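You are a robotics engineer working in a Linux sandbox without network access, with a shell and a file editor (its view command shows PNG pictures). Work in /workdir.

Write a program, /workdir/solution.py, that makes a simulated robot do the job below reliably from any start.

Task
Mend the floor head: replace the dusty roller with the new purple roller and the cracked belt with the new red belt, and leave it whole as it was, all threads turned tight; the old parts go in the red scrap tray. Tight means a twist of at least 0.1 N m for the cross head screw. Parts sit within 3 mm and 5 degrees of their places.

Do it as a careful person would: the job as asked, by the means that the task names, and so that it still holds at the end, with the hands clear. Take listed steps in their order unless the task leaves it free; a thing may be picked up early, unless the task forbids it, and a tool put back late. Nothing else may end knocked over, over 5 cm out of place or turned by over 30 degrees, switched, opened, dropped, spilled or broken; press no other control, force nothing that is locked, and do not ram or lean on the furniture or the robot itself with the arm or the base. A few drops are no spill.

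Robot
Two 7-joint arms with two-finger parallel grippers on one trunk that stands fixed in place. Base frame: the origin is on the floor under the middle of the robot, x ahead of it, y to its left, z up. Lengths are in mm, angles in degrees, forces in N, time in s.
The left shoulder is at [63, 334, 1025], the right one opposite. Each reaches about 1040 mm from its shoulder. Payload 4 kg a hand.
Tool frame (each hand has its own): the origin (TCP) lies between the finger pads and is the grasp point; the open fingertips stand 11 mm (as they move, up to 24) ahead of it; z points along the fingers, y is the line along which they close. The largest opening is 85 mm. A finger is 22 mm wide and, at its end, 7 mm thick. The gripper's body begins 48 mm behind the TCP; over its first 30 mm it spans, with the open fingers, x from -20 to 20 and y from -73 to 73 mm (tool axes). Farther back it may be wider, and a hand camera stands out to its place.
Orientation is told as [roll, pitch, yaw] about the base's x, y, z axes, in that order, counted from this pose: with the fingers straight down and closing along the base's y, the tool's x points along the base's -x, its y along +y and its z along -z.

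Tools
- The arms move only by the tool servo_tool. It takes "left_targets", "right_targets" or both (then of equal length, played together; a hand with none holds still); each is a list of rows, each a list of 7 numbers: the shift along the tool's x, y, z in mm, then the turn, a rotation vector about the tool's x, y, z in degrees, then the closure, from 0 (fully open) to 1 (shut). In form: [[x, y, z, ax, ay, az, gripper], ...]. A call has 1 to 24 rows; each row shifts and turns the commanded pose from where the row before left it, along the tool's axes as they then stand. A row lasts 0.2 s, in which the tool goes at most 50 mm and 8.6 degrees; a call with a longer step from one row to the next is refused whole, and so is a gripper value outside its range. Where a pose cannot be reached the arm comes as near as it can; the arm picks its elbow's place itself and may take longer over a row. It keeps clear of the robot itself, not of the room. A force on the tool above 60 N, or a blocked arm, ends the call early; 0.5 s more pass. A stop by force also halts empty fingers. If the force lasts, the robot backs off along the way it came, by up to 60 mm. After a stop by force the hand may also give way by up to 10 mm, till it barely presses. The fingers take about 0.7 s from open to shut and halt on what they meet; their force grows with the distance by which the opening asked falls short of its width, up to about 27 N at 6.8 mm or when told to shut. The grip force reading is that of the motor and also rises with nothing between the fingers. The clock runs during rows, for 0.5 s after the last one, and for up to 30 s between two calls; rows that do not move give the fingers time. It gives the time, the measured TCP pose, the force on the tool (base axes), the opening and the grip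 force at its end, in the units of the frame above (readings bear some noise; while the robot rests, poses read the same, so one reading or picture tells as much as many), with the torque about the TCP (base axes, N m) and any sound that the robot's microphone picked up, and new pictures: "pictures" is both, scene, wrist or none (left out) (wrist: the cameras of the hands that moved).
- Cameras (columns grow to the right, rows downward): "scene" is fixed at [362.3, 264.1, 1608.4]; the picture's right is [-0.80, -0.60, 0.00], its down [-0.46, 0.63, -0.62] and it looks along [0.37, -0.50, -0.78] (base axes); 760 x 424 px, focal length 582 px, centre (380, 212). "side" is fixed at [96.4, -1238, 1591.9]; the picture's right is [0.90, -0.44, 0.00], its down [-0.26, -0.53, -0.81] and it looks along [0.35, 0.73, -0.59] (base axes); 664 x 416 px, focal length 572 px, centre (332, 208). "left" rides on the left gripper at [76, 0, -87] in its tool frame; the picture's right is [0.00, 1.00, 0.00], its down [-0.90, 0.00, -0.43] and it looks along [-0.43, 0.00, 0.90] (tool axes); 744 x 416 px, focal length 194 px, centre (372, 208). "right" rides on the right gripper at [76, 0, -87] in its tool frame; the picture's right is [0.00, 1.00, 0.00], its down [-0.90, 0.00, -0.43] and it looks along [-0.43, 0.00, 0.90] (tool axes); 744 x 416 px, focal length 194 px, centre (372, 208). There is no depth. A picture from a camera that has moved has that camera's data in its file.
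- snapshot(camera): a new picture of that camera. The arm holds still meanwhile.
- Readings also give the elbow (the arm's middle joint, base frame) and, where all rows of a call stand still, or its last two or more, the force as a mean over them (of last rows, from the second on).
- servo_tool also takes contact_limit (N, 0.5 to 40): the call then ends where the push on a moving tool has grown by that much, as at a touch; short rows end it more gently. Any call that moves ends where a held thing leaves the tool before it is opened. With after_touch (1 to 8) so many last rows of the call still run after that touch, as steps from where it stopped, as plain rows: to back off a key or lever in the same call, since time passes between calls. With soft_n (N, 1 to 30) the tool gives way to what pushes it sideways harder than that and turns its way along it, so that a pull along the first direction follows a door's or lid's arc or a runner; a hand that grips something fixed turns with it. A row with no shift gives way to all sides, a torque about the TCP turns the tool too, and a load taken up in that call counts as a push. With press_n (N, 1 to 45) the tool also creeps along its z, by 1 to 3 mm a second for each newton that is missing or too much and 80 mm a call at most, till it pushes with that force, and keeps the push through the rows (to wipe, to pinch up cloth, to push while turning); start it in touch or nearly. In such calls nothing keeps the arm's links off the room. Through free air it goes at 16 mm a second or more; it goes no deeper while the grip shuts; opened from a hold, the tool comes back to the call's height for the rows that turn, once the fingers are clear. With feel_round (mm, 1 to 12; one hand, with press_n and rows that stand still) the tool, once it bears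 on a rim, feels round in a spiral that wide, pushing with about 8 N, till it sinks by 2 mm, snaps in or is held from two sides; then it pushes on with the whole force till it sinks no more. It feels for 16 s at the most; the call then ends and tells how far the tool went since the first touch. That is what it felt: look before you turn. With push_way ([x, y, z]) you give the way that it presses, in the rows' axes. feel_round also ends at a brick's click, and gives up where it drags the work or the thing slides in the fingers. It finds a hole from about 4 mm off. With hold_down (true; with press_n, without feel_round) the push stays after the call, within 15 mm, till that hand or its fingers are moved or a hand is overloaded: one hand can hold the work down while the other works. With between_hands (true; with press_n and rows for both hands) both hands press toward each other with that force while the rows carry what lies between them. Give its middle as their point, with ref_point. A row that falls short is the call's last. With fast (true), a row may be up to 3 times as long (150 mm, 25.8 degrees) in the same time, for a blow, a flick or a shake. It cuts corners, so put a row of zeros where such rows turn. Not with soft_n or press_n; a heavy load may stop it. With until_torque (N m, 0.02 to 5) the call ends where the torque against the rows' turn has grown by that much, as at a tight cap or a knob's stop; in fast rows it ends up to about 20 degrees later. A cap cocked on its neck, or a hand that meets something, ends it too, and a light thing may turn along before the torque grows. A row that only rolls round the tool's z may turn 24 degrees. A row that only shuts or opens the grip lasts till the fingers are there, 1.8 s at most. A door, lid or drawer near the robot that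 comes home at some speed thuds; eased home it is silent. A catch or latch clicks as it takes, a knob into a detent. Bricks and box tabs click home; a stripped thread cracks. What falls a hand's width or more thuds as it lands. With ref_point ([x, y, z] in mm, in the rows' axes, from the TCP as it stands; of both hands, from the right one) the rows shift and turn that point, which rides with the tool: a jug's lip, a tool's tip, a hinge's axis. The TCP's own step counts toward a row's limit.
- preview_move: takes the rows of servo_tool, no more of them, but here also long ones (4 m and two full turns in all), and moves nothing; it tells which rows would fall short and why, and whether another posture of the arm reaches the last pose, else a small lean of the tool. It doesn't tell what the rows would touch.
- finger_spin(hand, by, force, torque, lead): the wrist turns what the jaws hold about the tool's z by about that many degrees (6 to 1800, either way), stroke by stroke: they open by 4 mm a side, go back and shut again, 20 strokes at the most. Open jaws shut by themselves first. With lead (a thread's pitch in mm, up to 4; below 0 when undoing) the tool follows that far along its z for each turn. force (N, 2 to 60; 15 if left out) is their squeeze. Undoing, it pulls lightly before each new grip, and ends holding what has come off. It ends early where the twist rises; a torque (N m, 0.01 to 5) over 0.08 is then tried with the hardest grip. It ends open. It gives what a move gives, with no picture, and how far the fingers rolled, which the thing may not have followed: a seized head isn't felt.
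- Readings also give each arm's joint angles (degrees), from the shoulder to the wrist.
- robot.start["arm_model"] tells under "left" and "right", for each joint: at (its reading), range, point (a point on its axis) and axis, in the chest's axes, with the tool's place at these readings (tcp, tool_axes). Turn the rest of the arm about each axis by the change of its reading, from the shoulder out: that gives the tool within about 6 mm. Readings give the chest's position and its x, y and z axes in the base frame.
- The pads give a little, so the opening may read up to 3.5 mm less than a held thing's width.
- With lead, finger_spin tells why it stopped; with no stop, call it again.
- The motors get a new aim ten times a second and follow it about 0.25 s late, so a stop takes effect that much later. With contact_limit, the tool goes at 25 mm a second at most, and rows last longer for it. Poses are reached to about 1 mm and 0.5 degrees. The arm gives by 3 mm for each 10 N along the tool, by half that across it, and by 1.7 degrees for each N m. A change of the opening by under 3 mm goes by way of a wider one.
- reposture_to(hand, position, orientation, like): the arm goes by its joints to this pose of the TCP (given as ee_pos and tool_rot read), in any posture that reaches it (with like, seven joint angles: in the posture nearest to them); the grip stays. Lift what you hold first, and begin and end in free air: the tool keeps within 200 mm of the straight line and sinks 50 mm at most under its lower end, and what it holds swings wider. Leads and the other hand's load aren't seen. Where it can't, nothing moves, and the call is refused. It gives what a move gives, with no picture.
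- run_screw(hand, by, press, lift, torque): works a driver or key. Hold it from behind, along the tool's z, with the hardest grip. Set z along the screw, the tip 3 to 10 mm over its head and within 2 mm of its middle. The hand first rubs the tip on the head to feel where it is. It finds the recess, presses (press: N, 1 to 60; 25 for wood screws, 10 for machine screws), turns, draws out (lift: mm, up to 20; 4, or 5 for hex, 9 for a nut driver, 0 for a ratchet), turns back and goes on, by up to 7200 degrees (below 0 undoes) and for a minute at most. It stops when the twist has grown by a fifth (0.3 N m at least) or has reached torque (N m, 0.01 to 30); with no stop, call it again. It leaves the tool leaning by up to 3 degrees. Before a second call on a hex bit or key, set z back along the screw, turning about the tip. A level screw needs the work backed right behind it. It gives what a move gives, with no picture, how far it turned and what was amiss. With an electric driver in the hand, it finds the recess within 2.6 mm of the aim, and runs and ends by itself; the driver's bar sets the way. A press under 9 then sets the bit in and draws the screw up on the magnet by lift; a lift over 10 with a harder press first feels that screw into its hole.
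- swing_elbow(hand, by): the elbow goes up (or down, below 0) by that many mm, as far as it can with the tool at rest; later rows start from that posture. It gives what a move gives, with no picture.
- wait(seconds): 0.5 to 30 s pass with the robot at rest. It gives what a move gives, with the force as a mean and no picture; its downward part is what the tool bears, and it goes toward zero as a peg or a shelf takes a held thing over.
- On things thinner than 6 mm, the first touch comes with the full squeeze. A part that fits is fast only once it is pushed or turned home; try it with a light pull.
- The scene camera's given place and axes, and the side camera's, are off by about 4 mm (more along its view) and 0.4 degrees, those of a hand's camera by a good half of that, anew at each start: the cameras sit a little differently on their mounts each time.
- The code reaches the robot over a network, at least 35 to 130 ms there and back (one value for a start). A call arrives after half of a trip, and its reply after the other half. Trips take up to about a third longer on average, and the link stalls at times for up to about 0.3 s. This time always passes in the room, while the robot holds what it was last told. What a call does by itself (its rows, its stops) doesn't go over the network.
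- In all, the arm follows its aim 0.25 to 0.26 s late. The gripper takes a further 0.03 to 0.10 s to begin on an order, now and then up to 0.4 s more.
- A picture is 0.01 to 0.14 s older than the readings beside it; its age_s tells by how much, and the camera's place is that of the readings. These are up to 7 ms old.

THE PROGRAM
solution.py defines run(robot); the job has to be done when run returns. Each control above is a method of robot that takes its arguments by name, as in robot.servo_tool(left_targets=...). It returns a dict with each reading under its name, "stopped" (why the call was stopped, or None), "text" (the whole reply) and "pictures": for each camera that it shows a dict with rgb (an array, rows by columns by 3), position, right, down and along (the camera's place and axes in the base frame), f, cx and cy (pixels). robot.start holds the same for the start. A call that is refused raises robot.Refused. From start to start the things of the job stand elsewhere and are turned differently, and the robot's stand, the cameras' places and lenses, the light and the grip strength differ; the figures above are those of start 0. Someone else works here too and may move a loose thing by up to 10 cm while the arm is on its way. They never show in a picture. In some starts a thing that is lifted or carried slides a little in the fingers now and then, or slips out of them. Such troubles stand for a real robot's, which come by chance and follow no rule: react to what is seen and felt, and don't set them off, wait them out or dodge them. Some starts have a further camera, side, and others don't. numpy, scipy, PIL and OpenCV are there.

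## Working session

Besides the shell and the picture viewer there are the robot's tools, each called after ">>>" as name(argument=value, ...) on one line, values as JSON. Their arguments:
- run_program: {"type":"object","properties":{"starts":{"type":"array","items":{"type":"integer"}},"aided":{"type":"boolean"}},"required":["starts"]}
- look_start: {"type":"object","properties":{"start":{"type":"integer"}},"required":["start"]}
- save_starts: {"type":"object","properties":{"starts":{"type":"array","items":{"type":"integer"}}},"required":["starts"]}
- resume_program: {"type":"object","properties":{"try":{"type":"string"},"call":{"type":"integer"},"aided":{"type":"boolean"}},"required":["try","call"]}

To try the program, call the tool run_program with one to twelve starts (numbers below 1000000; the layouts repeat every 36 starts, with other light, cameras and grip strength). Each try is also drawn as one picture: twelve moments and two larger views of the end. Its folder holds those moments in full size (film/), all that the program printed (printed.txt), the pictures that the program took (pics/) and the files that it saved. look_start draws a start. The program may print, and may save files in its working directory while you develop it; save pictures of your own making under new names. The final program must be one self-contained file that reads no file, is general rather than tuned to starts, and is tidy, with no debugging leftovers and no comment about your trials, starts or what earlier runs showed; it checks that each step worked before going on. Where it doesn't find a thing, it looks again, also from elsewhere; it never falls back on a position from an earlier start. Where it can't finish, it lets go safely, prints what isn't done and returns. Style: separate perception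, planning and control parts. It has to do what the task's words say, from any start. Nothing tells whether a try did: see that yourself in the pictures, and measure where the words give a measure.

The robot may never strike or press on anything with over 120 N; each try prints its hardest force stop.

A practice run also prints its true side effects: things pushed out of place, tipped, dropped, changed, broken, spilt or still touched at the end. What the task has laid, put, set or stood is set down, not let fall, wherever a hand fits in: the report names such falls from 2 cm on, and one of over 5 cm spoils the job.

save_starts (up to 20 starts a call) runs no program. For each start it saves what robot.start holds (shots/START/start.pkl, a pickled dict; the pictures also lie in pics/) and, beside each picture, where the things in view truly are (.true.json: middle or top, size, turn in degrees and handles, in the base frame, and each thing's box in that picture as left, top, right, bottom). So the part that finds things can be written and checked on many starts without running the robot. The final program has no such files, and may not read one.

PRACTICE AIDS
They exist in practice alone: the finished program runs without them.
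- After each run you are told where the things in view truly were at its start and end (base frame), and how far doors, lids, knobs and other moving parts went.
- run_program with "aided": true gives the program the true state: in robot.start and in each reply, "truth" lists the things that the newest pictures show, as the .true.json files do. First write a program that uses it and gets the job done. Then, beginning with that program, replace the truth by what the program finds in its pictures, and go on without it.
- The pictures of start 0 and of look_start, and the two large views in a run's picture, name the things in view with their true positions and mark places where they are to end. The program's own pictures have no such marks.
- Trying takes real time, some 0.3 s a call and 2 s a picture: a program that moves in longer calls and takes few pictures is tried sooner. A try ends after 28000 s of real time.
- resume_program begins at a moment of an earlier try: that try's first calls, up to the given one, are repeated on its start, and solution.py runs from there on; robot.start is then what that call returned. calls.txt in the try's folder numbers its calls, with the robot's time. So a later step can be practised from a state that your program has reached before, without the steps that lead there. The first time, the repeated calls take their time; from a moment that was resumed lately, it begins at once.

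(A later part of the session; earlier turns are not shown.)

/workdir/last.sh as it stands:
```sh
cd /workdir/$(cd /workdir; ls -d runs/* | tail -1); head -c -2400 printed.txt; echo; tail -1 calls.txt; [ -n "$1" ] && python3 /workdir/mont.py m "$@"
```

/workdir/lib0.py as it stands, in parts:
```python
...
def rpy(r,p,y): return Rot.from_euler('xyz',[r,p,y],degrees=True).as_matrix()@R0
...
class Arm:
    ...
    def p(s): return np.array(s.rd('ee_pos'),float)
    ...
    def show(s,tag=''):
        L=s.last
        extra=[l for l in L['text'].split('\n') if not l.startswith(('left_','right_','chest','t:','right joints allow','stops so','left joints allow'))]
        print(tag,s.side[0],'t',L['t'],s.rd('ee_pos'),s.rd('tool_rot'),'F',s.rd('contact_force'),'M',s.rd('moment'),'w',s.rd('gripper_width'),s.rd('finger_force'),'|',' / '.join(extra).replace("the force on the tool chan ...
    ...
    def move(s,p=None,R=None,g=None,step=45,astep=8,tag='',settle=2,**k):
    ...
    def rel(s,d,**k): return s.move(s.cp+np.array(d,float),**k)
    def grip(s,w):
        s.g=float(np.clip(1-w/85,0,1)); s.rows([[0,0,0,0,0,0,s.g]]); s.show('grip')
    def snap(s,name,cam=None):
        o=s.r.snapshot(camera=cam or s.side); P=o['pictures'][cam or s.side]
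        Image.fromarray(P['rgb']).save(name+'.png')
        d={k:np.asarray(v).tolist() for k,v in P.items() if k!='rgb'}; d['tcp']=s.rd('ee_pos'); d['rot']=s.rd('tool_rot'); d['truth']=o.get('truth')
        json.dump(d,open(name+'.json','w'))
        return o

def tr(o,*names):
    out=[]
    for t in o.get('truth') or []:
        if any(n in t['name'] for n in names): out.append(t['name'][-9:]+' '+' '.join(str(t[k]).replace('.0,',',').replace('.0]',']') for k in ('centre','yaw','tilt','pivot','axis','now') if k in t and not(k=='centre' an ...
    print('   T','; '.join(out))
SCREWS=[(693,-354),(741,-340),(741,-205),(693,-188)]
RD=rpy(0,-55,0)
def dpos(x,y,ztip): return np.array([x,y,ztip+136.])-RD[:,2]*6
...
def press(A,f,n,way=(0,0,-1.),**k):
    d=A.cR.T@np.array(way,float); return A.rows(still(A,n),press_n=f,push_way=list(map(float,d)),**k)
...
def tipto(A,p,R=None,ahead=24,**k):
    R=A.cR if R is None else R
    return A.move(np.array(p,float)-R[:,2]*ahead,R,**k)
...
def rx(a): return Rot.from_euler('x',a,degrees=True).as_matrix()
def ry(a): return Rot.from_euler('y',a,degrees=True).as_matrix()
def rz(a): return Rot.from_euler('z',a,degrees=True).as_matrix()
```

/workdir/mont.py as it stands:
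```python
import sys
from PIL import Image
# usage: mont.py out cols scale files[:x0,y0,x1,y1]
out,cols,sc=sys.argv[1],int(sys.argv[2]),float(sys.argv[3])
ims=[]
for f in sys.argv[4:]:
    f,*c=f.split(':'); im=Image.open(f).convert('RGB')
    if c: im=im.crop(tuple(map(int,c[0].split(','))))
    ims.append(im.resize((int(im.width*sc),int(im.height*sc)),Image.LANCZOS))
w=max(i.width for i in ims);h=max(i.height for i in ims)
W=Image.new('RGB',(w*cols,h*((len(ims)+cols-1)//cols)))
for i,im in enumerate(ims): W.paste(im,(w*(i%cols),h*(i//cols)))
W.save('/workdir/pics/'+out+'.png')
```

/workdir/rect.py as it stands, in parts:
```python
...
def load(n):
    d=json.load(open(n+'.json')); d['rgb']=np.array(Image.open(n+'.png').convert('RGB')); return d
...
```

View /workdir/runs/024_start26/film.png

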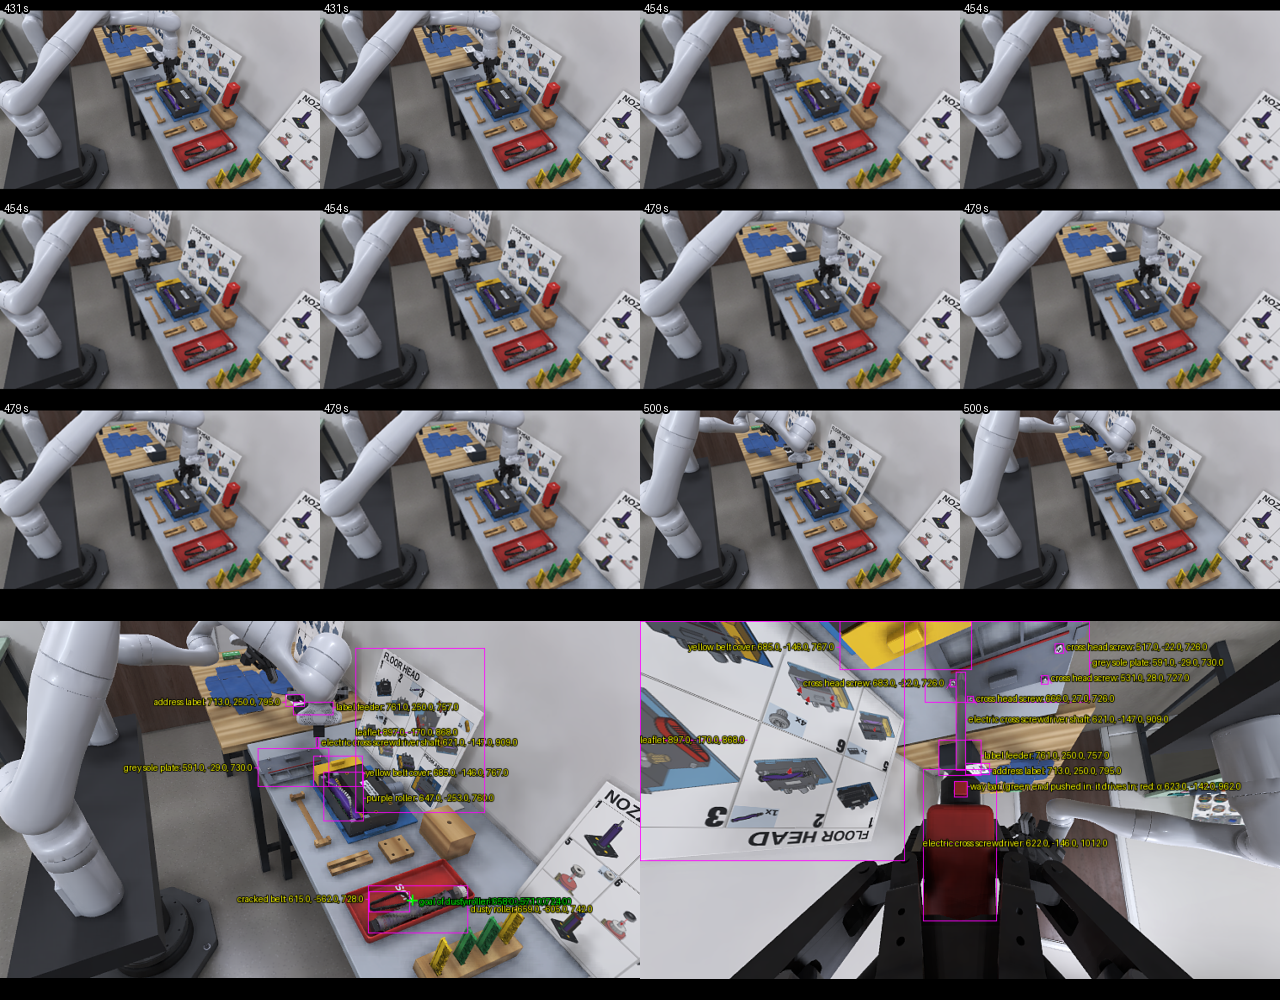

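```bash
cd /workdir; cat > x.py <<'E'
def run(robot):
    A=Arm(robot,'right'); B=Arm(robot,'left')
    B.move([400,200,1000],Z); A.last=B.last
    A.grip(32); A.rel([0,0,60])
    A.move([600,0,830],H,g=1-32/85); A.move([560,0,790],H); tr(A.snap('a1'),'plate','head screw')
    A.move([600,0,790],H)
    A.move([600,0,750],step=15,contact_limit=3,tag='at'); A.grip(0); tr(A.snap('a2'),'plate')
    A.rel([0,0,20],step=4); A.rel([0,0,70],step=15); tr(A.snap('a3'),'plate','head screw')
    A.move([716,-270,850],Q,step=25); tr(A.snap('a4'),'plate','head screw')
    A.move([716,-270,828],Q,step=10)
    A.move([716,-270,800],step=2,contact_limit=3,settle=0,tag='dn'); press(A,8,6,soft_n=1); A.show('p'); A.cp=A.p; A.cR=A.R
    A.grip(35); A.rel([0,0,60]); A.move([700,-260,840],Z,g=0); tr(A.snap('a5'),'plate','head screw')
    A.move([680,-400,950],Z,g=0); A.move([700,-460,950],RD)
    A.move(dpos(829,-462,726)-RD[:,2]*60); A.snap('a6')
    A.move(dpos(829,-462,726),step=20,tag='at'); A.grip(0)
    A.move(dpos(829,-461,815),step=15,tag='up')
    R=rz(80)@RD
    A.move([700,-330,1000],rz(30)@RD); A.move([620,-150,1000],R,tag='show')
    RL=rz(80)@rpy(0,75,0); u=rz(80)@[1,0,0]; bar=A.cp+R[:,2]*6+[0,0,-34]
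    B.last=A.last; tipto(B,bar+u*120,RL,g=1,tag='l'); o=B.snap('b0'); tr(o,'shaft','way bar','driver')
    tipto(B,bar+u*50,RL,tag='l'); B.snap('b1'); A.snap('a7')
    tipto(B,bar+u*5,RL,step=3,contact_limit=6,settle=0,tag='push'); o=B.snap('b2'); tr(o,'shaft','way bar','driver')
    tipto(B,bar+u*100,RL,tag='l'); o=B.snap('b3'); tr(o,'shaft','way bar','driver'); A.snap('a8')
E
cat lib0.py x.py > solution.py
```

```text
(no output)
```

>>> resume_program(try="023_start26", call=256, aided=true)

```text
start 26: the program ran to its end; ended at 536 s after 41 calls; force stops 0; side effects: fh driver power is still touched; picture: runs/025_start26/film.png
truly, at the start (base frame, mm): purple roller middle [552.0, -248.0, 743.0], turned -90.0 degrees; red belt middle [584.0, -435.0, 741.0], turned -90.0 degrees; yellow belt cover middle [685.0, -146.0, 767.0], turned -90.0 degrees; grey sole plate middle [685.0, -263.0, 786.0], turned -90.0 degrees; dusty roller middle [647.0, -253.0, 760.0], turned -90.0 degrees; scrap top [658.0, -570.0, 724.0], turned -90.0 degrees; electric cross screwdriver middle [829.0, -460.0, 879.0], turned -90.0 degrees; red scrap tray middle [658.0, -570.0, 732.0], turned -90.0 degrees; yellow bristle strip middle [610.0, -725.0, 785.0], turned -90.0 degrees
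truly, at the end (base frame, mm): purple roller middle [647.0, -253.0, 760.0], turned -90.0 degrees; yellow belt cover middle [685.0, -146.0, 767.0], turned -90.0 degrees; grey sole plate middle [685.0, -256.0, 788.0], turned -90.0 degrees; cross head screw middle [694.0, -182.0, 786.0], turned 180.0 degrees; dusty roller middle [659.0, -605.0, 742.0], turned -180.0 degrees; cracked belt middle [615.0, -562.0, 728.0], turned -94.0 degrees; scrap top [658.0, -571.0, 724.0], turned -90.0 degrees; electric cross screwdriver middle [624.0, -145.0, 1013.0], turned -11.0 degrees; way bar (green end pushed in: it drives in; red: o middle [622.0, -151.0, 962.0], slid to 5.0 (shut -5.0, open 5.0); electric cross screwdriver shaft middle [622.0, -147.0, 909.0], turned to 9805.6 degrees (shut 0.0, open 360.0); leaflet middle [897.0, -170.0, 868.0], turned -89.0 degrees; address label middle [713.0, 250.0, 795.0], turned -90.0 degrees; label feeder middle [761.0, 250.0, 757.0], turned -90.0 degrees
truly, parts that move: blue mailer right inner wall turns from 90 (shut) to 0 (open) degrees: 0 at the start, 0 to 0 on the way, 0 at the end; blue mailer right outer wall turns from 90 (shut) to 0 (open) degrees: -0 at the start, -0 to -0 on the way, -0 at the end; blue mailer right wall top turns from 90 (shut) to 0 (open) degrees: 0 at the start, 0 to 0 on the way, 0 at the end; blue mailer right front ear turns from 90 (shut) to 0 (open) degrees: -0 at the start, -0 to -0 on the way, -0 at the end; way bar (green end pushed in: it drives in; red: o slides from -5 (shut) to 5 (open) mm: -5 at the start, -5 to 5 on the way, 5 at the end; electric cross screwdriver shaft turns from 0 (shut) to 360 (open) degrees: 9805.6 at the start, 9805.6 to 9805.6 on the way, 9805.6 at the end
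w [517, -22, 726] -90.0 0; ead screw [683, -22, 726] 0.0 0; ead screw [666, 27, 726] -141.0 33
at r t 487.6 [602.8, 1.6, 750.7] [0.2, 0.2, 179.7] F [-0.8, -0.2, 0.2] M [-0.04, 0.06, -0.03] w 32.0 0.7 | stopped in row 5 (right hand): touch
grip r t 488.8 [603.0, 1.7, 751.2] [0.4, 0.2, 179.7] F [0.1, 0.6, 1.0] M [-0.07, -0.07, 0.03] w 16.5 21.9 | 
   T ole plate [591, -29, 730] 0.0 4
   T ole plate [589, -28, 820] 0.0 3; ead screw [681, -21, 816] 0.0 3; ead screw [667, 27, 814] -139.0 3
   T ole plate [687, -255, 829] -90.0 2; ead screw [695, -347, 824] -90.0 2; ead screw [743, -332, 822] 131.0 2
dn r t 500.9 [717.6, -268.6, 812.6] [-0.2, 0.2, 89.9] F [-0.5, -0.2, 0.1] M [-0.05, 0.02, 0.01] w 16.0 22.0 | stopped in row 11 (right hand): touch
p r t 502.7 [715.7, -268.7, 810.5] [-0.2, -0.2, 89.8] F [-3.0, -1.0, 5.0] M [0.01, -0.09, 0.12] w 16.0 22.5 | 
grip r t 504.0 [715.5, -268.3, 810.3] [-0.3, -0.2, 89.9] F [-0.5, 0.1, 0.0] M [0.01, -0.03, 0.03] w 35.3 0.1 | 
   T ole plate [685, -256, 788] -90.0 1; ead screw [694, -182, 786] 180.0 0; ead screw [694, -348, 786] -90.0 0; ead screw [742, -334, 786] 131.0 0
at r t 516.8 [822.6, -462.3, 862.1] [-0.6, -54.7, 0.3] F [0.7, -0.3, 0.6] M [0.01, -0.01, 0.01] w 84.9 0.1 | 
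grip r t 518.7 [822.6, -461.8, 862.5] [-0.4, -54.8, -0.1] F [0.7, 0.6, 0.1] M [-0.02, -0.04, -0.01] w 42.5 21.0 | 
up r t 520.8 [822.8, -462.2, 950.6] [-0.4, -54.7, -0.1] F [0.0, 0.3, -3.9] M [-0.05, 0.04, 0.01] w 42.5 21.9 | 
show r t 525.2 [621.9, -146.9, 996.6] [-0.1, -54.6, 79.8] F [0.0, -0.2, -1.8] M [-0.09, 0.02, -0.01] w 42.5 20.7 | 
l l t 529.0 [648.0, -3.4, 968.2] [-0.1, 74.8, 79.8] F [1.7, -0.7, 0.2] M [0.02, -0.04, -0.01] w 0.0 16.3 | 
   T rewdriver [624, -141, 1013] -10.0 1; n; red: o [623, -136, 962] [-0.18, -0.98, 0.01] -5.0; ver shaft [620, -142, 860] [0.02, 0.01, 1] 9805.6
l l t 530.5 [635.4, -73.2, 968.9] [-0.2, 74.8, 79.7] F [0.0, 0.6, -0.9] M [0.0, 0.01, 0.03] w 0.0 16.8 | 
push l t 533.9 [629.0, -101.0, 968.7] [-0.2, 74.6, 79.9] F [-0.3, -0.1, -0.6] M [-0.03, -0.02, -0.01] w 0.0 12.3 | heard: click / stopped in row 12 (left hand): touch
   T rewdriver [624, -145, 1013] -11.0 1; n; red: o [622, -151, 963] [-0.18, -0.98, 0.02] 5.0; ver shaft [621, -148, 860] [0.02, 0.02, 1] 9805.6
l l t 535.4 [643.7, -23.9, 969.1] [-0.2, 74.6, 79.9] F [0.8, 0.8, -0.1] M [0.05, -0.01, -0.03] w 0.0 16.4 | 
   T rewdriver [624, -145, 1013] -11.0 1; n; red: o [622, -151, 962] [-0.18, -0.98, 0.02] 5.0; ver shaft [621, -147, 860] [0.02, 0.02, 1] 9805.6
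```

```bash
cd /workdir; sh last.sh 2 1 a1.png a5.png a7.png a8.png b1.png b2.png
```

```text
grip r t 477.8 [715.1, -269.7, 803.8] [0.4, 0.3, 89.8] F [-0.7, 0.2, -0.4] M [-0.05, -0.02, 0.03] w 32.0 0.0 | 
   T ole plate [591, -29, 730] 0.0 4; ead screw [517, -22, 726] -90.0 0; ead screw [683, -22, 726] 0.0 0; ead screw [666, 27, 726] -141.0 33
at r 
297 535.5 s snapshot
```

View /workdir/pics/m.png

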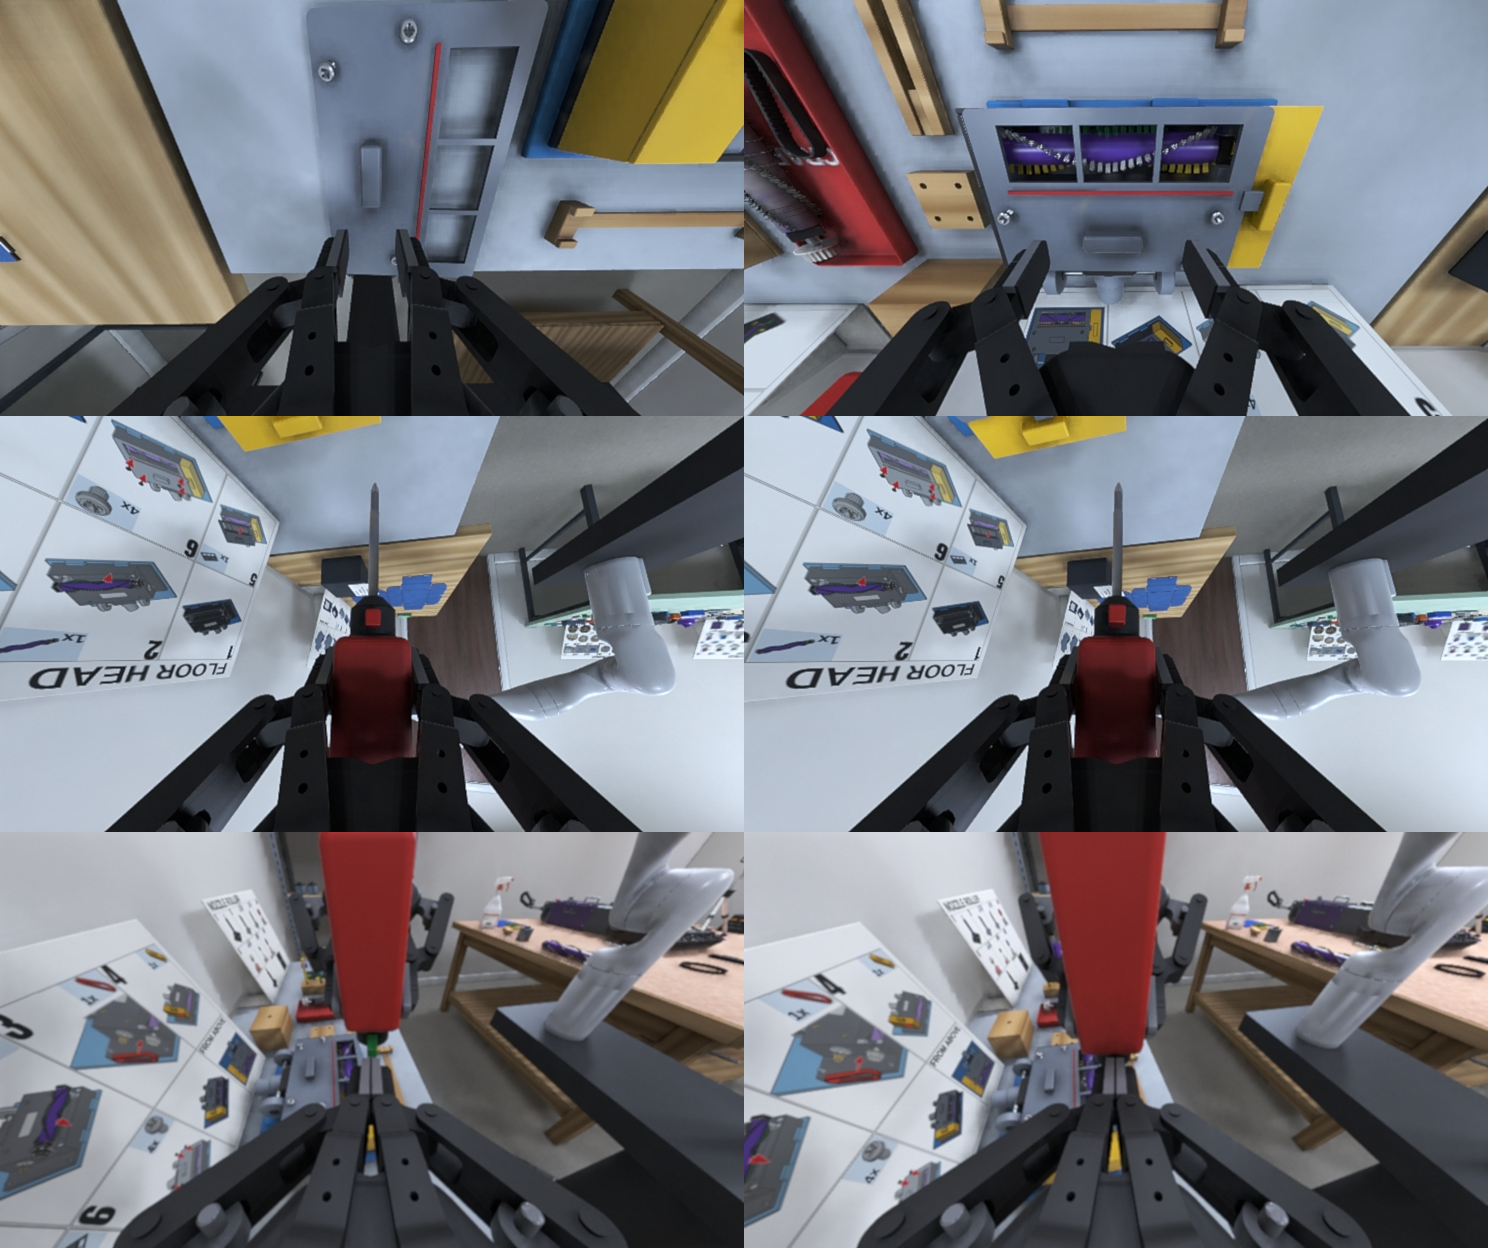

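```bash
cd /workdir; sed -n 257,276p runs/025_start26/calls.txt | tr '\n' ';'; cat > x.py <<'E'
def tg(o,n): return [t for t in o['truth'] if n in t['name']][0]
def run(robot):
    A=Arm(robot,'right'); B=Arm(robot,'left')
    c=np.array(tg(A.snap('a0'),'plate')['centre']); print(c)
    A.move(A.cp+[685-c[0],-263-c[1],800-c[2]],step=10); tr(A.snap('a1'),'plate','head screw')
    A.rel([0,0,-25],step=2,contact_limit=3,settle=0,tag='dn'); press(A,8,6,soft_n=1); A.show('p'); A.cp=A.p; A.cR=A.R
    A.grip(35); A.rel([0,0,60]); A.cp=A.p; A.cR=A.R; A.move([715,-260,840],Z,g=0); tr(A.snap('a5'),'plate','head screw')
    A.move([680,-400,950],Z,g=0); A.move([700,-460,950],RD)
    A.move(dpos(829,-462,726)-RD[:,2]*60); A.snap('a6')
    A.move(dpos(829,-462,726),step=20,tag='at'); A.grip(0)
    A.move(dpos(829,-461,815),step=15,tag='up')
    R=rz(80)@RD
    A.move([700,-330,1000],rz(30)@RD); A.move([620,-150,1000],R,tag='show')
    RL=rz(80)@rpy(0,75,0); u=rz(80)@[1,0,0]; bar=A.cp+R[:,2]*6+[0,0,-34]
    B.last=A.last; tipto(B,bar+u*120,RL,g=1); A.snap('a7')
    tipto(B,bar+u*40,RL)
    tipto(B,bar+u*5,RL,step=2,contact_limit=4,settle=0,tag='push')
    tipto(B,bar+u*150,RL); o=A.snap('a8'); tr(o,'shaft','way bar','driver')
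    A.last=B.last; A.move([680,-300,1000],RD)
    for i,(x,y) in enumerate(SCREWS):
        A.move(dpos(x,y,812),step=25); t=np.array(tg(A.snap('s%d'%i),'shaft')['pivot'])
        A.rel([x-t[0],y-t[1],798-t[2]],tag='over'); tr(A.snap('t%d'%i),'shaft')
        A.rel([0,0,-14],step=2,contact_limit=2,settle=0)
        for k in range(4): press(A,10,10); A.show('p')
        A.cp=A.p; A.rel([0,0,20],step=5)
        tr(A.snap('u%d'%i),'head screw','shaft')
E
cat lib0.py x.py > solution.py
```

```text
257 476.6 s servo_tool;258 477.8 s servo_tool;259 479.1 s servo_tool;260 482.5 s servo_tool;261 483.8 s servo_tool;262 483.8 s snapshot;263 485.2 s servo_tool;264 487.6 s servo_tool;265 488.8 s servo_tool;266 488.8 s snapshot;267 490.9 s servo_tool;268 492.9 s servo_tool;269 492.9 s snapshot;270 496.4 s servo_tool;271 496.4 s snapshot;272 498.1 s servo_tool;273 500.9 s servo_tool;274 502.7 s servo_tool;275 504.0 s servo_tool;276 505.4 s servo_tool;
```

>>> resume_program(try="025_start26", call=270, aided=true)

```text
start 26: the program ran to its end; ended at 606 s after 69 calls; force stops 0; side effects: fh driver power is still touched; picture: runs/026_start26/film.png
truly, at the start (base frame, mm): purple roller middle [552.0, -248.0, 743.0], turned -90.0 degrees; red belt middle [584.0, -435.0, 741.0], turned -90.0 degrees; yellow belt cover middle [685.0, -146.0, 767.0], turned -90.0 degrees; grey sole plate middle [685.0, -263.0, 786.0], turned -90.0 degrees; dusty roller middle [647.0, -253.0, 760.0], turned -90.0 degrees; scrap top [658.0, -570.0, 724.0], turned -90.0 degrees; electric cross screwdriver middle [829.0, -460.0, 879.0], turned -90.0 degrees; red scrap tray middle [658.0, -570.0, 732.0], turned -90.0 degrees; yellow bristle strip middle [610.0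, -725.0, 785.0], turned -90.0 degrees
truly, at the end (base frame, mm): purple roller middle [647.0, -253.0, 760.0], turned -90.0 degrees; yellow belt cover middle [685.0, -146.0, 767.0], turned -90.0 degrees; grey sole plate middle [685.0, -264.0, 786.0], turned -90.0 degrees; cross head screw middle [693.0, -188.0, 781.0], turned -81.0 degrees; cross head screw middle [693.0, -354.0, 781.0], turned 6.0 degrees; cross head screw middle [741.0, -205.0, 781.0], turned 61.0 degrees; cross head screw middle [741.0, -340.0, 781.0], turned -119.0 degrees; dusty roller middle [659.0, -605.0, 742.0], turned -180.0 degrees; cracked belt middle [615.0, -562.0, 728.0], turned -94.0 degrees; scrap top [658.0, -571.0, 724.0], turned -90.0 degrees; electric cross screwdriver middle [684.0, -185.0, 953.0], turned -90.0 degrees; way bar (green end pushed in: it drives in; red: o middle [681.0, -186.0, 902.0], slid to 5.0 (shut -5.0, open 5.0); electric cross screwdriver shaft middle [689.0, -187.0, 849.0], turned to 648.7 degrees (shut 0.0, open 360.0); leaflet middle [897.0, -170.0, 868.0], turned -89.0 degrees; address label middle [713.0, 250.0, 795.0], turned -90.0 degrees; label feeder middle [761.0, 250.0, 757.0], turned -90.0 degrees
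truly, parts that move: blue mailer right inner wall turns from 90 (shut) to 0 (open) degrees: 0 at the start, 0 to 0 on the way, 0 at the end; blue mailer right outer wall turns from 90 (shut) to 0 (open) degrees: -0 at the start, -0 to -0 on the way, -0 at the end; way bar (green end pushed in: it drives in; red: o slides from -5 (shut) to 5 (open) mm: -5 at the start, -5 to 5 on the way, 5 at the end; electric cross screwdriver shaft turns from 0 (shut) to 360 (open) degrees: 9805.6 at the start, 648.7 to 9805.6 on the way, 648.7 at the end
t hand): touch
p r t 562.1 [736.9, -338.9, 925.7] [-0.9, -55.2, 0.4] F [-1.5, -0.5, 6.0] M [-0.03, 0.12, 0.03] w 42.0 21.9 | 
p r t 564.7 [736.7, -339.0, 923.6] [-0.9, -55.2, 0.4] F [-0.5, -0.6, 5.1] M [-0.09, 0.09, 0.03] w 42.0 21.3 | 
p r t 567.2 [738.1, -339.2, 922.2] [-0.8, -55.5, 0.6] F [-1.1, -1.5, 5.8] M [0.06, -0.26, 0.12] w 42.0 22.1 | 
p r t 569.8 [738.1, -338.8, 920.5] [-1.1, -55.6, 0.9] F [1.0, -0.6, 5.4] M [-0.17, -0.1, 0.33] w 42.0 21.8 | 
   T ead screw [693, -354, 781] 6.0 0; ead screw [741, -205, 786] -51.0 0; ead screw [741, -340, 781] -119.0 0; ver shaft [744, -340, 798] [-0.02, 0.01, 1] 5271.0
over r t 575.2 [732.7, -203.8, 934.4] [-0.9, -54.9, 0.4] F [0.4, -0.3, -3.4] M [-0.03, 0.01, -0.01] w 42.0 21.6 | 
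   T ver shaft [740, -205, 798] [-0.02, 0.01, 1] 5271.0
mv r t 577.0 [733.4, -203.6, 926.7] [-0.8, -54.9, 0.4] F [-0.6, 0.0, -0.9] M [0.01, -0.04, 0.0] w 42.0 21.8 | stopped in row 5 (right hand): touch
p r t 579.5 [734.2, -203.6, 924.2] [-0.9, -55.2, 0.5] F [-0.5, -1.0, 6.6] M [-0.12, 0.09, -0.01] w 42.0 20.9 | 
p r t 582.1 [734.0, -204.0, 922.2] [-0.9, -55.2, 0.5] F [-1.4, -0.9, 5.4] M [-0.11, 0.11, 0.04] w 42.0 22.0 | 
p r t 584.6 [733.7, -203.4, 920.1] [-0.8, -55.7, 0.6] F [-0.6, 1.0, 7.5] M [-0.17, 0.22, -0.05] w 42.0 21.5 | 
p r t 587.2 [734.7, -204.2, 918.8] [-0.6, -55.4, 0.5] F [1.3, -0.1, 5.4] M [0.24, 0.26, 0.13] w 42.0 21.4 | 
   T ead screw [693, -354, 781] 6.0 0; ead screw [741, -205, 781] 61.0 0; ead screw [741, -340, 781] -119.0 0; ver shaft [744, -205, 799] [-0.05, 0.01, 1] 3008.4
over r t 592.0 [681.4, -186.7, 931.8] [-0.9, -54.9, 0.4] F [0.1, 0.1, -3.8] M [0.01, 0.02, 0.01] w 42.0 22.1 | 
   T ver shaft [693, -188, 798] [-0.05, 0.01, 1] 3008.4
mv r t 593.8 [682.0, -184.9, 925.4] [-0.9, -54.9, 0.4] F [0.9, 0.1, -3.6] M [-0.02, 0.03, 0.03] w 42.0 21.6 | stopped in row 5 (right hand): touch
p r t 596.3 [681.8, -185.6, 922.1] [-1.5, -55.1, 0.9] F [-1.3, -2.1, 5.1] M [-0.31, 0.11, 0.01] w 42.0 22.5 | 
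p r t 598.9 [682.2, -185.8, 919.1] [-1.4, -55.1, 0.8] F [-1.1, -1.4, 5.4] M [-0.25, 0.07, -0.01] w 42.0 21.8 | 
p r t 601.4 [683.3, -185.7, 918.7] [-1.7, -55.6, 1.6] F [1.9, -1.9, 7.8] M [-0.11, 0.41, 0.07] w 42.0 22.3 | 
p r t 604.0 [682.5, -185.0, 916.9] [-1.2, -55.2, 0.8] F [0.0, -0.9, 6.9] M [-0.32, -0.04, 0.02] w 42.0 22.1 | 
   T ead screw [693, -188, 781] -81.0 0; ead screw [693, -354, 781] 6.0 0; ead screw [741, -205, 781] 61.0 0; ead screw [741, -340, 781] -119.0 0; ver shaft [691, -187, 800] [-0.04, 0.02, 1] 648.7
```

```bash
cd /workdir; sh last.sh 2 1 a5.png a7.png a8.png t0.png
```

```text
[ 687. -255.  829.]
   T ole plate [685, -264, 801] -90.0 2; ead screw [693, -356, 796] -90.0 2; ead screw [741, -341, 794] 131.0 2
dn r t 500.9 [715.3, -275.9, 809.9] [-0.2, 0.1, 89.9] F [-1.6, 0.0, -0.1] M [0.05, -0.02, -0.03] w 16.0 22.3 | stopped in row 9 (right hand): touch
p r t 502.6 [715.2, -275.9, 809.1] [-0.6, 0.1, 89.8] F [-0.3, 0.2, 6.8] M [0.04, 0.12, 0.09] w 16.0 22.1 | 
grip r t 504.0 [715.1, -276.0, 809.0] [-0.6, 0.1, 89.7] F [0.0, -0.1, -0.2] M [0.04, 0.0, 0.0] w 34.8 0.0 | 
   T ole plate [685, -264, 786] -90.0 0; ead screw [693, -188, 786] -176.0 0; ead screw [693, -354, 786] -91.0 0; ead screw [741, -205, 786] -51.0 0; ead screw [741, -340, 786] 129.0 0
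at r t 517.0 [824.0, -461.4, 863.7] [-0.2, -54.8, 0.3] F [0.0, -0.4, 0.3] M [-0.01, -0.02, 0.01] w 84.5 0.0 | 
grip r t 518.6 [823.8, -461.3, 863.7] [0.0, -54.8, 0.0] F [0.3, 0.5, 0.0] M [0.0, -0.05, -0.01] w 42.0 21.7 | 
up r t 520.8 [824.5, -461.3, 952.4] [0.0, -54.8, 0.0] F [-1.1, -0.3, -3.1] M [0.03, 0.02, -0.02] w 42.0 21.5 | 
show r t 525.1 [621.4, -147.8, 998.9] [0.1, -54.8, 79.8] F [0.5, -0.9, -3.4] M [0.01, 0.03, -0.01] w 42.0 21.7 | 
push l t 533.2 [629.2, -100.4, 968.2] [1.3, 75.1, 81.0] F [1.1, 0.0, 0.3] M [-0.01, 0.01, 0.0] w 0.0 12.3 | heard: click / stopped in row 12 (left hand): touch
   T rewdriver [623, -145, 1014] -10.0 1; n; red: o [621, -150, 964] [-0.17, -0.98, 0.01] 5.0; ver shaft [621, -146, 861] [0.01, 0.01, 1] 9805.6
over r t 541.0 [689.8, -353.7, 934.6] [-0.8, -54.9, 0.4] F [0.8, -0.7, -2.5] M [0.04, 0.03, -0.02] w 42.0 21.4 | 
   T ver shaft [694, -353, 797] [0.01, 0, 1] 9805.6
mv r t 542.8 [689.2, -354.2, 927.2] [-0.8, -54.9, 0.4] F [-1.3, 0.6, -2.6] M [0.06, 0.03, -0.01] w 42.0 21.8 | stopped in row 6 (right hand): touch
p r t 545.4 [690.5, -353.9, 925.4] [-0.5, -55.3, 0.2] F [-0.7, 0.7, 5.8] M [0.01, 0.07, 0.02] w 42.0 21.9 | 
p r t 547.9 [690.7, -354.1, 923.3] [-0.4, -55.3, 0.1] F [-0.6, 0.3, 6.7] M [0.06, 0.11, 0.0] w 42.0 21.0 | 
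p r t 550.4 [691.7, -353.3, 922.0] [-0.7, -55.7, 0.7] F [1.2, -0.1, 5.3] M [-0.01, -0.12, 0.33] w 42.0 21.0 | 
p r t 553.0 [691.9, -353.6, 921.2] [-0.4, -55.9, 0.3] F [1.1, 0.1, 4.6] M [0.1, -0.2, 0.08] w 42.0 21.7 | 
   T ead screw [693, -188, 786] -176.0 0; ead screw [693, -354, 781] 6.0 0; ead screw [741, -205, 786] -51.0 0; ead screw [741, -340, 786] 129.0 0; ver shaft [693, -355, 797] [0.01, 0.01, 1] 7559.5
over r t 557.6 [736.8, -339.6, 933.9] [-0.8, -54.9, 0.4] F [0.4, 0.3, -3.6] M [0.04, 0.04, 0.01] w 42.0 22.0 | 
   T ver shaft [740, -340, 797] [0.01, 0.01, 1] 7559.5
mv r t 559.6 [736.9, -338.5, 927.6] [-1.0, -55.1, 0.5] F [-0.1, -0.6, -3.7] M [-0.08, -0.07, 0.02] w 42.0 22.4 | stopped in row 6 (right hand): touch
p r t 562.1 [736.9, -338.9, 925.7] [-0.9, -55.2, 0.4] F [-1.5, -0.5, 6.0] M [-0.03, 0
339 605.8 s snapshot
```

```bash
cd /workdir; cat > x.py <<'E'
def run(robot):
    A=Arm(robot,'right'); B=Arm(robot,'left')
    print([ (j['range'],j['at']) for j in robot.start['arm_model']['right']['joints']] if 'arm_model' in robot.start else None)
    A.move([600,-300,870],Q); A.move([686,-149,850],H,g=1-16/85)
    def at(y,z,a,**k):
        R=rx(-a)@H; return A.move(np.array([686,y,z])-rx(-a)@[0,-8,-24],R,**k)
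    for dy,dz in ((0,0),(1.5,0),(-1.5,0),(0,1.5),(-1,-1.5),(2.5,0)):
        at(-156+dy,790,25,g=1-16/85); at(-156+dy,768+dz,25,step=3,contact_limit=4,tag='in %s %s'%(dy,dz))
        at(-152+dy,768+dz,25,step=1.5); at(-152+dy,768+dz,0,astep=5,pictures='wrist'); tr(A.last,'cracked')
        at(-152+dy,747+dz,0,step=3,contact_limit=3,tag='dn'); A.rel([0,-2,0],g=1,settle=4,tag='grip',pictures='wrist'); tr(A.last,'cracked')
        A.move([686,-150,A.cp[2]],step=1,contact_limit=4); A.rel([0,2,0],g=1-13.5/85,settle=4); A.rel([0,0,50],step=5,pictures='wrist'); tr(A.last,'cracked')
E
cat lib0.py x.py > solution.py; python3 - <<'E'
import pickle
s=pickle.load(open('/workdir/shots/26/start.pkl','rb')); print(s.keys()); print(s['arm_model'])
E
```

```text
dict_keys(['stopped', 'text', 't', 'left_ee_pos', 'left_tool_rot', 'left_contact_force', 'left_moment', 'left_gripper_width', 'left_finger_force', 'left_joint angles', 'left_elbow', 'right_ee_pos', 'right_tool_rot', 'right_contact_force', 'right_moment', 'right_gripper_width', 'right_finger_force', 'right_joint angles', 'right_elbow', 'chest position', 'chest axes', 'pictures', 'arm_model'])
{'left': {'at': [36.43, 16.65, -7.33, 88.58, 2.17, 74.91, 135.97], 'range': [[-175.0, 175.0], [-126.0, 126.0], [-175.0, 175.0], [2.0, 145.0], [-175.0, 175.0], [-117.0, 117.0], [-175.0, 175.0]], 'point': [[60.0, 330.0, -128.4], [63.2, 334.3, 0.0], [115.5, 303.7, 201.6], [159.6, 263.2, 403.3], [299.9, 118.7, 349.3], [373.3, 47.5, 321.7], [373.2, 47.4, 154.3]], 'axis': [[0.0, 0.0, -1.0], [0.5939, 0.8046, 0.0], [0.2305, -0.1702, 0.9581], [0.6874, 0.7254, -0.0366], [0.6942, -0.671, -0.2604], [0.695, 0.719, 0.0], [0.0, 0.0, -1.0]], 'slides': [False, False, False, False, False, False, False], 'tcp': [373.2, 47.4, 12.2], 'tool_axes': [[-1.0, -0.0001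, 0.0], [-0.0001, 1.0, 0.0], [0.0, 0.0, -1.0]]}, 'right': {'at': [26.82, 18.32, 56.77, 88.18, -15.4, 81.75, -149.17], 'range': [[-175.0, 175.0], [-126.0, 126.0], [-175.0, 175.0], [2.0, 145.0], [-175.0, 175.0], [-117.0, 117.0], [-175.0, 175.0]], 'point': [[60.0, -330.0, -128.4], [62.4, -334.8, 0.0], [124.3, -310.6, 199.7], [186.3, -275.4, 397.8], [366.4, -375.7, 366.5], [456.6, -429.2, 351.4], [456.9, -429.2, 183.9]], 'axis': [[0.0, 0.0, 1.0], [-0.4512, 0.8924, 0.0], [-0.2805, -0.1418, -0.9493], [0.4613, 0.8474, -0.2629], [-0.8502, 0.5069, 0.1421], [0.5121, 0.8589, 0.0], [-0.0011, 0.0007, 1.0]], 'slides': [False, False, False, False, False, False, False], 'tcp': [457.0, -429.3, 41.9], 'tool_axes': [[-1.0, -0.0004, -0.0011], [-0.0004, 1.0, -0.0007], [0.0011, -0.0007, -1.0]]}}
```

>>> resume_program(try="012_start26", call=79, aided=true)

```text
start 26: the program crashed; ended at 132 s after 0 calls; force stops 0; side effects: none; picture: runs/027_start26/film.png
truly, at the start (base frame, mm): purple roller middle [552.0, -248.0, 743.0], turned -90.0 degrees; red belt middle [584.0, -435.0, 741.0], turned -90.0 degrees; yellow belt cover middle [685.0, -146.0, 767.0], turned -90.0 degrees; grey sole plate middle [685.0, -263.0, 786.0], turned -90.0 degrees; dusty roller middle [647.0, -253.0, 760.0], turned -90.0 degrees; scrap top [658.0, -570.0, 724.0], turned -90.0 degrees; electric cross screwdriver middle [829.0, -460.0, 879.0], turned -90.0 degrees; red scrap tray middle [658.0, -570.0, 732.0], turned -90.0 degrees; yellow bristle strip middle [610.0, -725.0, 785.0], turned -90.0 degrees
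truly, at the end (base frame, mm): purple roller middle [552.0, -248.0, 743.0], turned -90.0 degrees; red belt middle [584.0, -435.0, 741.0], turned -90.0 degrees; yellow belt cover middle [519.0, -430.0, 747.0], turned 0.0 degrees; grey sole plate middle [591.0, -31.0, 730.0], turned 0.0 degrees; dusty roller middle [647.0, -253.0, 760.0], turned -90.0 degrees; cracked belt middle [676.0, -149.0, 760.0], turned -90.0 degrees; scrap top [658.0, -570.0, 724.0], turned -90.0 degrees; red scrap tray middle [658.0, -570.0, 732.0], turned -90.0 degrees; electric cross screwdriver middle [829.0, -462.0, 879.0], turned -90.0 degrees; yellow bristle strip middle [610.0, -725.0, 785.0], turned -90.0 degrees; electric cross screwdriver shaft middle [828.0, -460.0, 775.0], turned to 9805.6 degrees (shut 0.0, open 360.0); green bristle strip middle [660.0, -725.0, 785.0], turned -90.0 degrees; green bristle strip middle [710.0, -725.0, 785.0], turned -90.0 degrees; yellow bristle strip middle [760.0, -725.0, 785.0], turned -90.0 degrees; blue mailer right inner wall middle [560.0, 381.0, 721.0], turned to 0.0 degrees (shut 90.0, open 0.0); blue mailer right front ear middle [476.0, 461.0, 721.0], turned to -0.0 degrees (shut 90.0, open 0.0)
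truly, parts that move: blue mailer right inner wall turns from 90 (shut) to 0 (open) degrees: 0 at the start, 0 to 0 on the way, 0 at the end; blue mailer right wall top turns from 90 (shut) to 0 (open) degrees: 0 at the start, 0 to 0 on the way, 0 at the end; blue mailer right front ear turns from 90 (shut) to 0 (open) degrees: -0 at the start, -0 to -0 on the way, -0 at the end; blue mailer right outer wall turns from 90 (shut) to 0 (open) degrees: -0 at the start, -0 to -0 on the way, -0 at the end; electric cross screwdriver shaft turns from 0 (shut) to 360 (open) degrees: 9805.6 at the start, 9805.6 to 9805.6 on the way, 9805.6 at the end
Traceback (most recent call last):
  File "solution.py", line 75, in run
    print([ (j['range'],j['at']) for j in robot.start['arm_model']['right']['joints']] if 'arm_model' in robot.start else None)
                                          ~~~~~~~~~~~~~~~~~~~~~~~~~~~~~~~~~^^^^^^^^^^
KeyError: 'joints'
```

```bash
cd /workdir; sh last.sh
```

```text
79 131.9 s servo_tool
```

```bash
cd /workdir; sed -i '/arm_model/d' x.py; cat lib0.py x.py > solution.py
```

```text
(no output)
```

>>> resume_program(try="012_start26", call=79, aided=true)

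```text
start 26: the program ran to its end; ended at 245 s after 56 calls; force stops 0; side effects: none; picture: runs/028_start26/film.png
truly, at the start (base frame, mm): purple roller middle [552.0, -248.0, 743.0], turned -90.0 degrees; red belt middle [584.0, -435.0, 741.0], turned -90.0 degrees; yellow belt cover middle [685.0, -146.0, 767.0], turned -90.0 degrees; grey sole plate middle [685.0, -263.0, 786.0], turned -90.0 degrees; dusty roller middle [647.0, -253.0, 760.0], turned -90.0 degrees; scrap top [658.0, -570.0, 724.0], turned -90.0 degrees; electric cross screwdriver middle [829.0, -460.0, 879.0], turned -90.0 degrees; red scrap tray middle [658.0, -570.0, 732.0], turned -90.0 degrees; yellow bristle strip middle [610.0, -725.0, 785.0], turned -90.0 degrees
truly, at the end (base frame, mm): purple roller middle [552.0, -248.0, 743.0], turned -90.0 degrees; red belt middle [584.0, -435.0, 741.0], turned -90.0 degrees; yellow belt cover middle [519.0, -430.0, 747.0], turned 0.0 degrees; grey sole plate middle [591.0, -31.0, 730.0], turned 0.0 degrees; cross head screw middle [682.0, -24.0, 727.0], turned 0.0 degrees; cross head screw middle [533.0, 24.0, 726.0], turned 34.0 degrees; cross head screw middle [668.0, 25.0, 726.0], turned -150.0 degrees; dusty roller middle [647.0, -253.0, 760.0], turned -90.0 degrees; cracked belt middle [676.0, -149.0, 760.0], turned -90.0 degrees; scrap top [658.0, -570.0, 724.0], turned -90.0 degrees; leaflet middle [897.0, -170.0, 868.0], turned -89.0 degrees; electric cross screwdriver shaft middle [828.0, -460.0, 775.0], turned to 9805.6 degrees (shut 0.0, open 360.0); way bar (green end pushed in: it drives in; red: o middle [833.0, -461.0, 828.0], slid to -5.0 (shut -5.0, open 5.0); electric cross screwdriver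 middle [829.0, -462.0, 879.0], turned -90.0 degrees; blue mailer right inner wall middle [560.0, 381.0, 721.0], turned to 0.0 degrees (shut 90.0, open 0.0); address label middle [713.0, 250.0, 795.0], turned -90.0 degrees
truly, parts that move: way bar (green end pushed in: it drives in; red: o slides from -5 (shut) to 5 (open) mm: -5 at the start, -5 to -5 on the way, -5 at the end; electric cross screwdriver shaft turns from 0 (shut) to 360 (open) degrees: 9805.6 at the start, 9805.6 to 9805.6 on the way, 9805.6 at the end; blue mailer right inner wall turns from 90 (shut) to 0 (open) degrees: 0 at the start, 0 to 0 on the way, 0 at the end; blue mailer right front ear turns from 90 (shut) to 0 (open) degrees: -0 at the start, -0 to -0 on the way, -0 at the end; blue mailer right wall top turns from 90 (shut) to 0 (open) degrees: 0 at the start, 0 to 0 on the way, 0 at the end
 148.7 [686.0, -144.6, 772.2] [-0.1, -0.1, -179.8] F [-0.2, 0.2, 0.5] M [-0.04, -0.02, -0.01] w 8.8 21.9 | 
   T cked belt [675, -145, 760] -90.0 0
   T cked belt [675, -148, 760] -90.0 0
in 1.5 0 r t 159.2 [686.5, -136.3, 786.8] [25.0, -0.4, -179.6] F [-0.1, 0.0, 0.2] M [0.01, -0.03, 0.02] w 16.5 0.1 | 
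   T cked belt [676, -144, 760] -88.0 12
dn r t 165.1 [686.2, -141.8, 771.5] [0.1, -0.2, -179.9] F [-0.1, -0.3, -0.1] M [-0.01, 0.03, -0.03] w 16.0 0.1 | 
grip r t 166.7 [686.6, -143.1, 771.7] [0.2, -0.2, -179.9] F [-0.1, -0.4, 0.7] M [0.01, 0.08, 0.03] w 8.7 22.2 | 
   T cked belt [676, -143, 760] -90.0 0
   T cked belt [676, -147, 760] -89.0 0
in -1.5 0 r t 177.6 [686.9, -137.9, 787.7] [24.9, -0.3, -180.0] F [0.2, -0.6, -0.5] M [0.01, -0.01, 0.01] w 16.3 0.0 | 
   T cked belt [676, -145, 760] -89.0 1
dn r t 183.5 [685.9, -143.7, 771.5] [0.3, 0.0, -179.8] F [0.1, 0.0, -0.1] M [-0.01, 0.0, 0.02] w 16.3 0.3 | 
grip r t 185.0 [686.7, -145.0, 771.4] [0.3, 0.1, -179.8] F [1.1, 1.0, 0.0] M [0.01, -0.06, -0.03] w 9.3 21.7 | 
   T cked belt [676, -145, 760] -90.0 0
   T cked belt [676, -147, 760] -90.0 0
in 0 1.5 r t 195.2 [686.1, -136.7, 787.8] [25.1, -0.2, -179.8] F [0.2, 0.6, 0.3] M [0.0, 0.04, 0.01] w 15.9 0.1 | 
   T cked belt [676, -145, 760] -89.0 8
dn r t 201.2 [686.3, -142.8, 772.6] [0.0, 0.0, -179.7] F [0.9, -0.3, -0.2] M [-0.02, -0.01, -0.01] w 15.9 0.0 | 
grip r t 202.7 [685.4, -144.5, 772.9] [0.0, 0.0, -179.7] F [-0.5, -0.2, 0.0] M [-0.02, -0.04, -0.02] w 8.9 22.0 | 
   T cked belt [675, -145, 760] -90.0 0
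   T cked belt [676, -148, 760] -89.0 0
in -1 -1.5 r t 213.3 [686.4, -138.3, 785.3] [25.2, 0.1, -180.0] F [0.4, -0.3, 0.3] M [-0.02, 0.02, -0.02] w 16.2 0.2 | 
   T cked belt [676, -145, 760] -89.0 11
dn r t 219.2 [685.9, -144.6, 770.0] [0.1, 0.0, -179.8] F [0.0, 0.0, -0.3] M [-0.02, 0.0, 0.03] w 16.2 0.1 | 
grip r t 220.7 [685.5, -145.9, 770.1] [0.1, 0.0, -179.8] F [-0.1, 0.6, 0.1] M [0.0, 0.0, -0.03] w 8.6 21.7 | 
   T cked belt [676, -146, 760] -90.0 0
   T cked belt [676, -148, 760] -90.0 0
in 2.5 0 r t 231.1 [685.3, -134.7, 785.8] [25.1, -0.2, -179.6] F [0.3, -0.1, -0.4] M [-0.02, 0.0, 0.01] w 16.0 0.0 | 
   T cked belt [676, -144, 759] -88.0 13
dn r t 236.9 [686.4, -140.1, 771.7] [0.3, -0.1, -179.8] F [0.2, 0.3, -1.1] M [-0.03, -0.02, 0.02] w 16.0 0.1 | 
grip r t 238.5 [686.5, -142.9, 772.2] [0.3, -0.1, -179.8] F [0.3, -0.4, 0.8] M [0.0, 0.02, 0.07] w 8.9 21.4 | 
   T cked belt [677, -143, 760] -90.0 0
   T cked belt [676, -149, 760] -90.0 0
```

```bash
cd /workdir; sh last.sh
```

```text
in 0 0 r t 141.3 [686.5, -137.2, 787.1] [25.1, -0.1, -180.0] F [0.1, -0.1, 0.1] M [-0.01, 0.01, 0.02] w 16.0 0.0 | 
   T cked belt [676, -145, 760] -89.0 7
dn r t 147.1 [685.6, -142.5, 771.7] [-0.1, -0.1, -179.8] F [-0.4, 1.0, -1.0] M [0.02, 0.01, -0.01] w 16.0 0.1 | 
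grip r t 148.7 [686.0, -144.6, 772.2] [-0.1, -0.1, -179.8] F [-0.2, 0.2, 0.5] M [-0.04, -0.02, -0.01] w 8.8 
135 245.3 s servo_tool
```

```bash
cd /workdir; cat > x.py <<'E'
def run(robot):
    A=Arm(robot,'right'); B=Arm(robot,'left'); A.cR=Q; A.cp=np.array([647,-257,A.p[2]]); A.show('0'); tr(A.snap('a'),'purple')
    for dx,dy,roll,yaw,pit in ((0,0,0,0,0),(1,0,0,0,0),(2,0,0,0,0),(3,0,0,0,0),(5,0,0,0,0),(-1,0,0,0,0),(-2,0,0,0,0),(-3,0,0,0,0),(0,1,0,0,0),(0,2,0,0,0),(0,3,0,0,0),(0,-1,0,0,0),(0,-2,0,0,0),(0,-3,0,0,0),(0,0,5,0,0),(0,0,12,0,0),(0,0,25,0,0),(0,0,45,0,0)):
        T=rz(yaw)@ry(roll)@rx(pit); p=np.array([647+dx,-257+dy,778.5])+T@[0,0,18.5]
        A.move(p+[0,0,25],T@Q,step=10)
        A.move(p+[0,0,-8],step=2,contact_limit=1.5,settle=0,tag=str((dx,dy,roll)),pictures='wrist'); tr(A.last,'purple')
        A.move(p+[0,0,25],step=10)
    A.move([647,-257,870],Q); A.move([560,-250,870],Q)
    B.last=A.last; B.move([640,-60,880],rx(-40)@rpy(0,0,90),g=1); B.move([647,-90,820],rx(-20)@rpy(0,0,90)); B.snap('b0')
E
cat lib0.py x.py > solution.py
```

```text
(no output)
```

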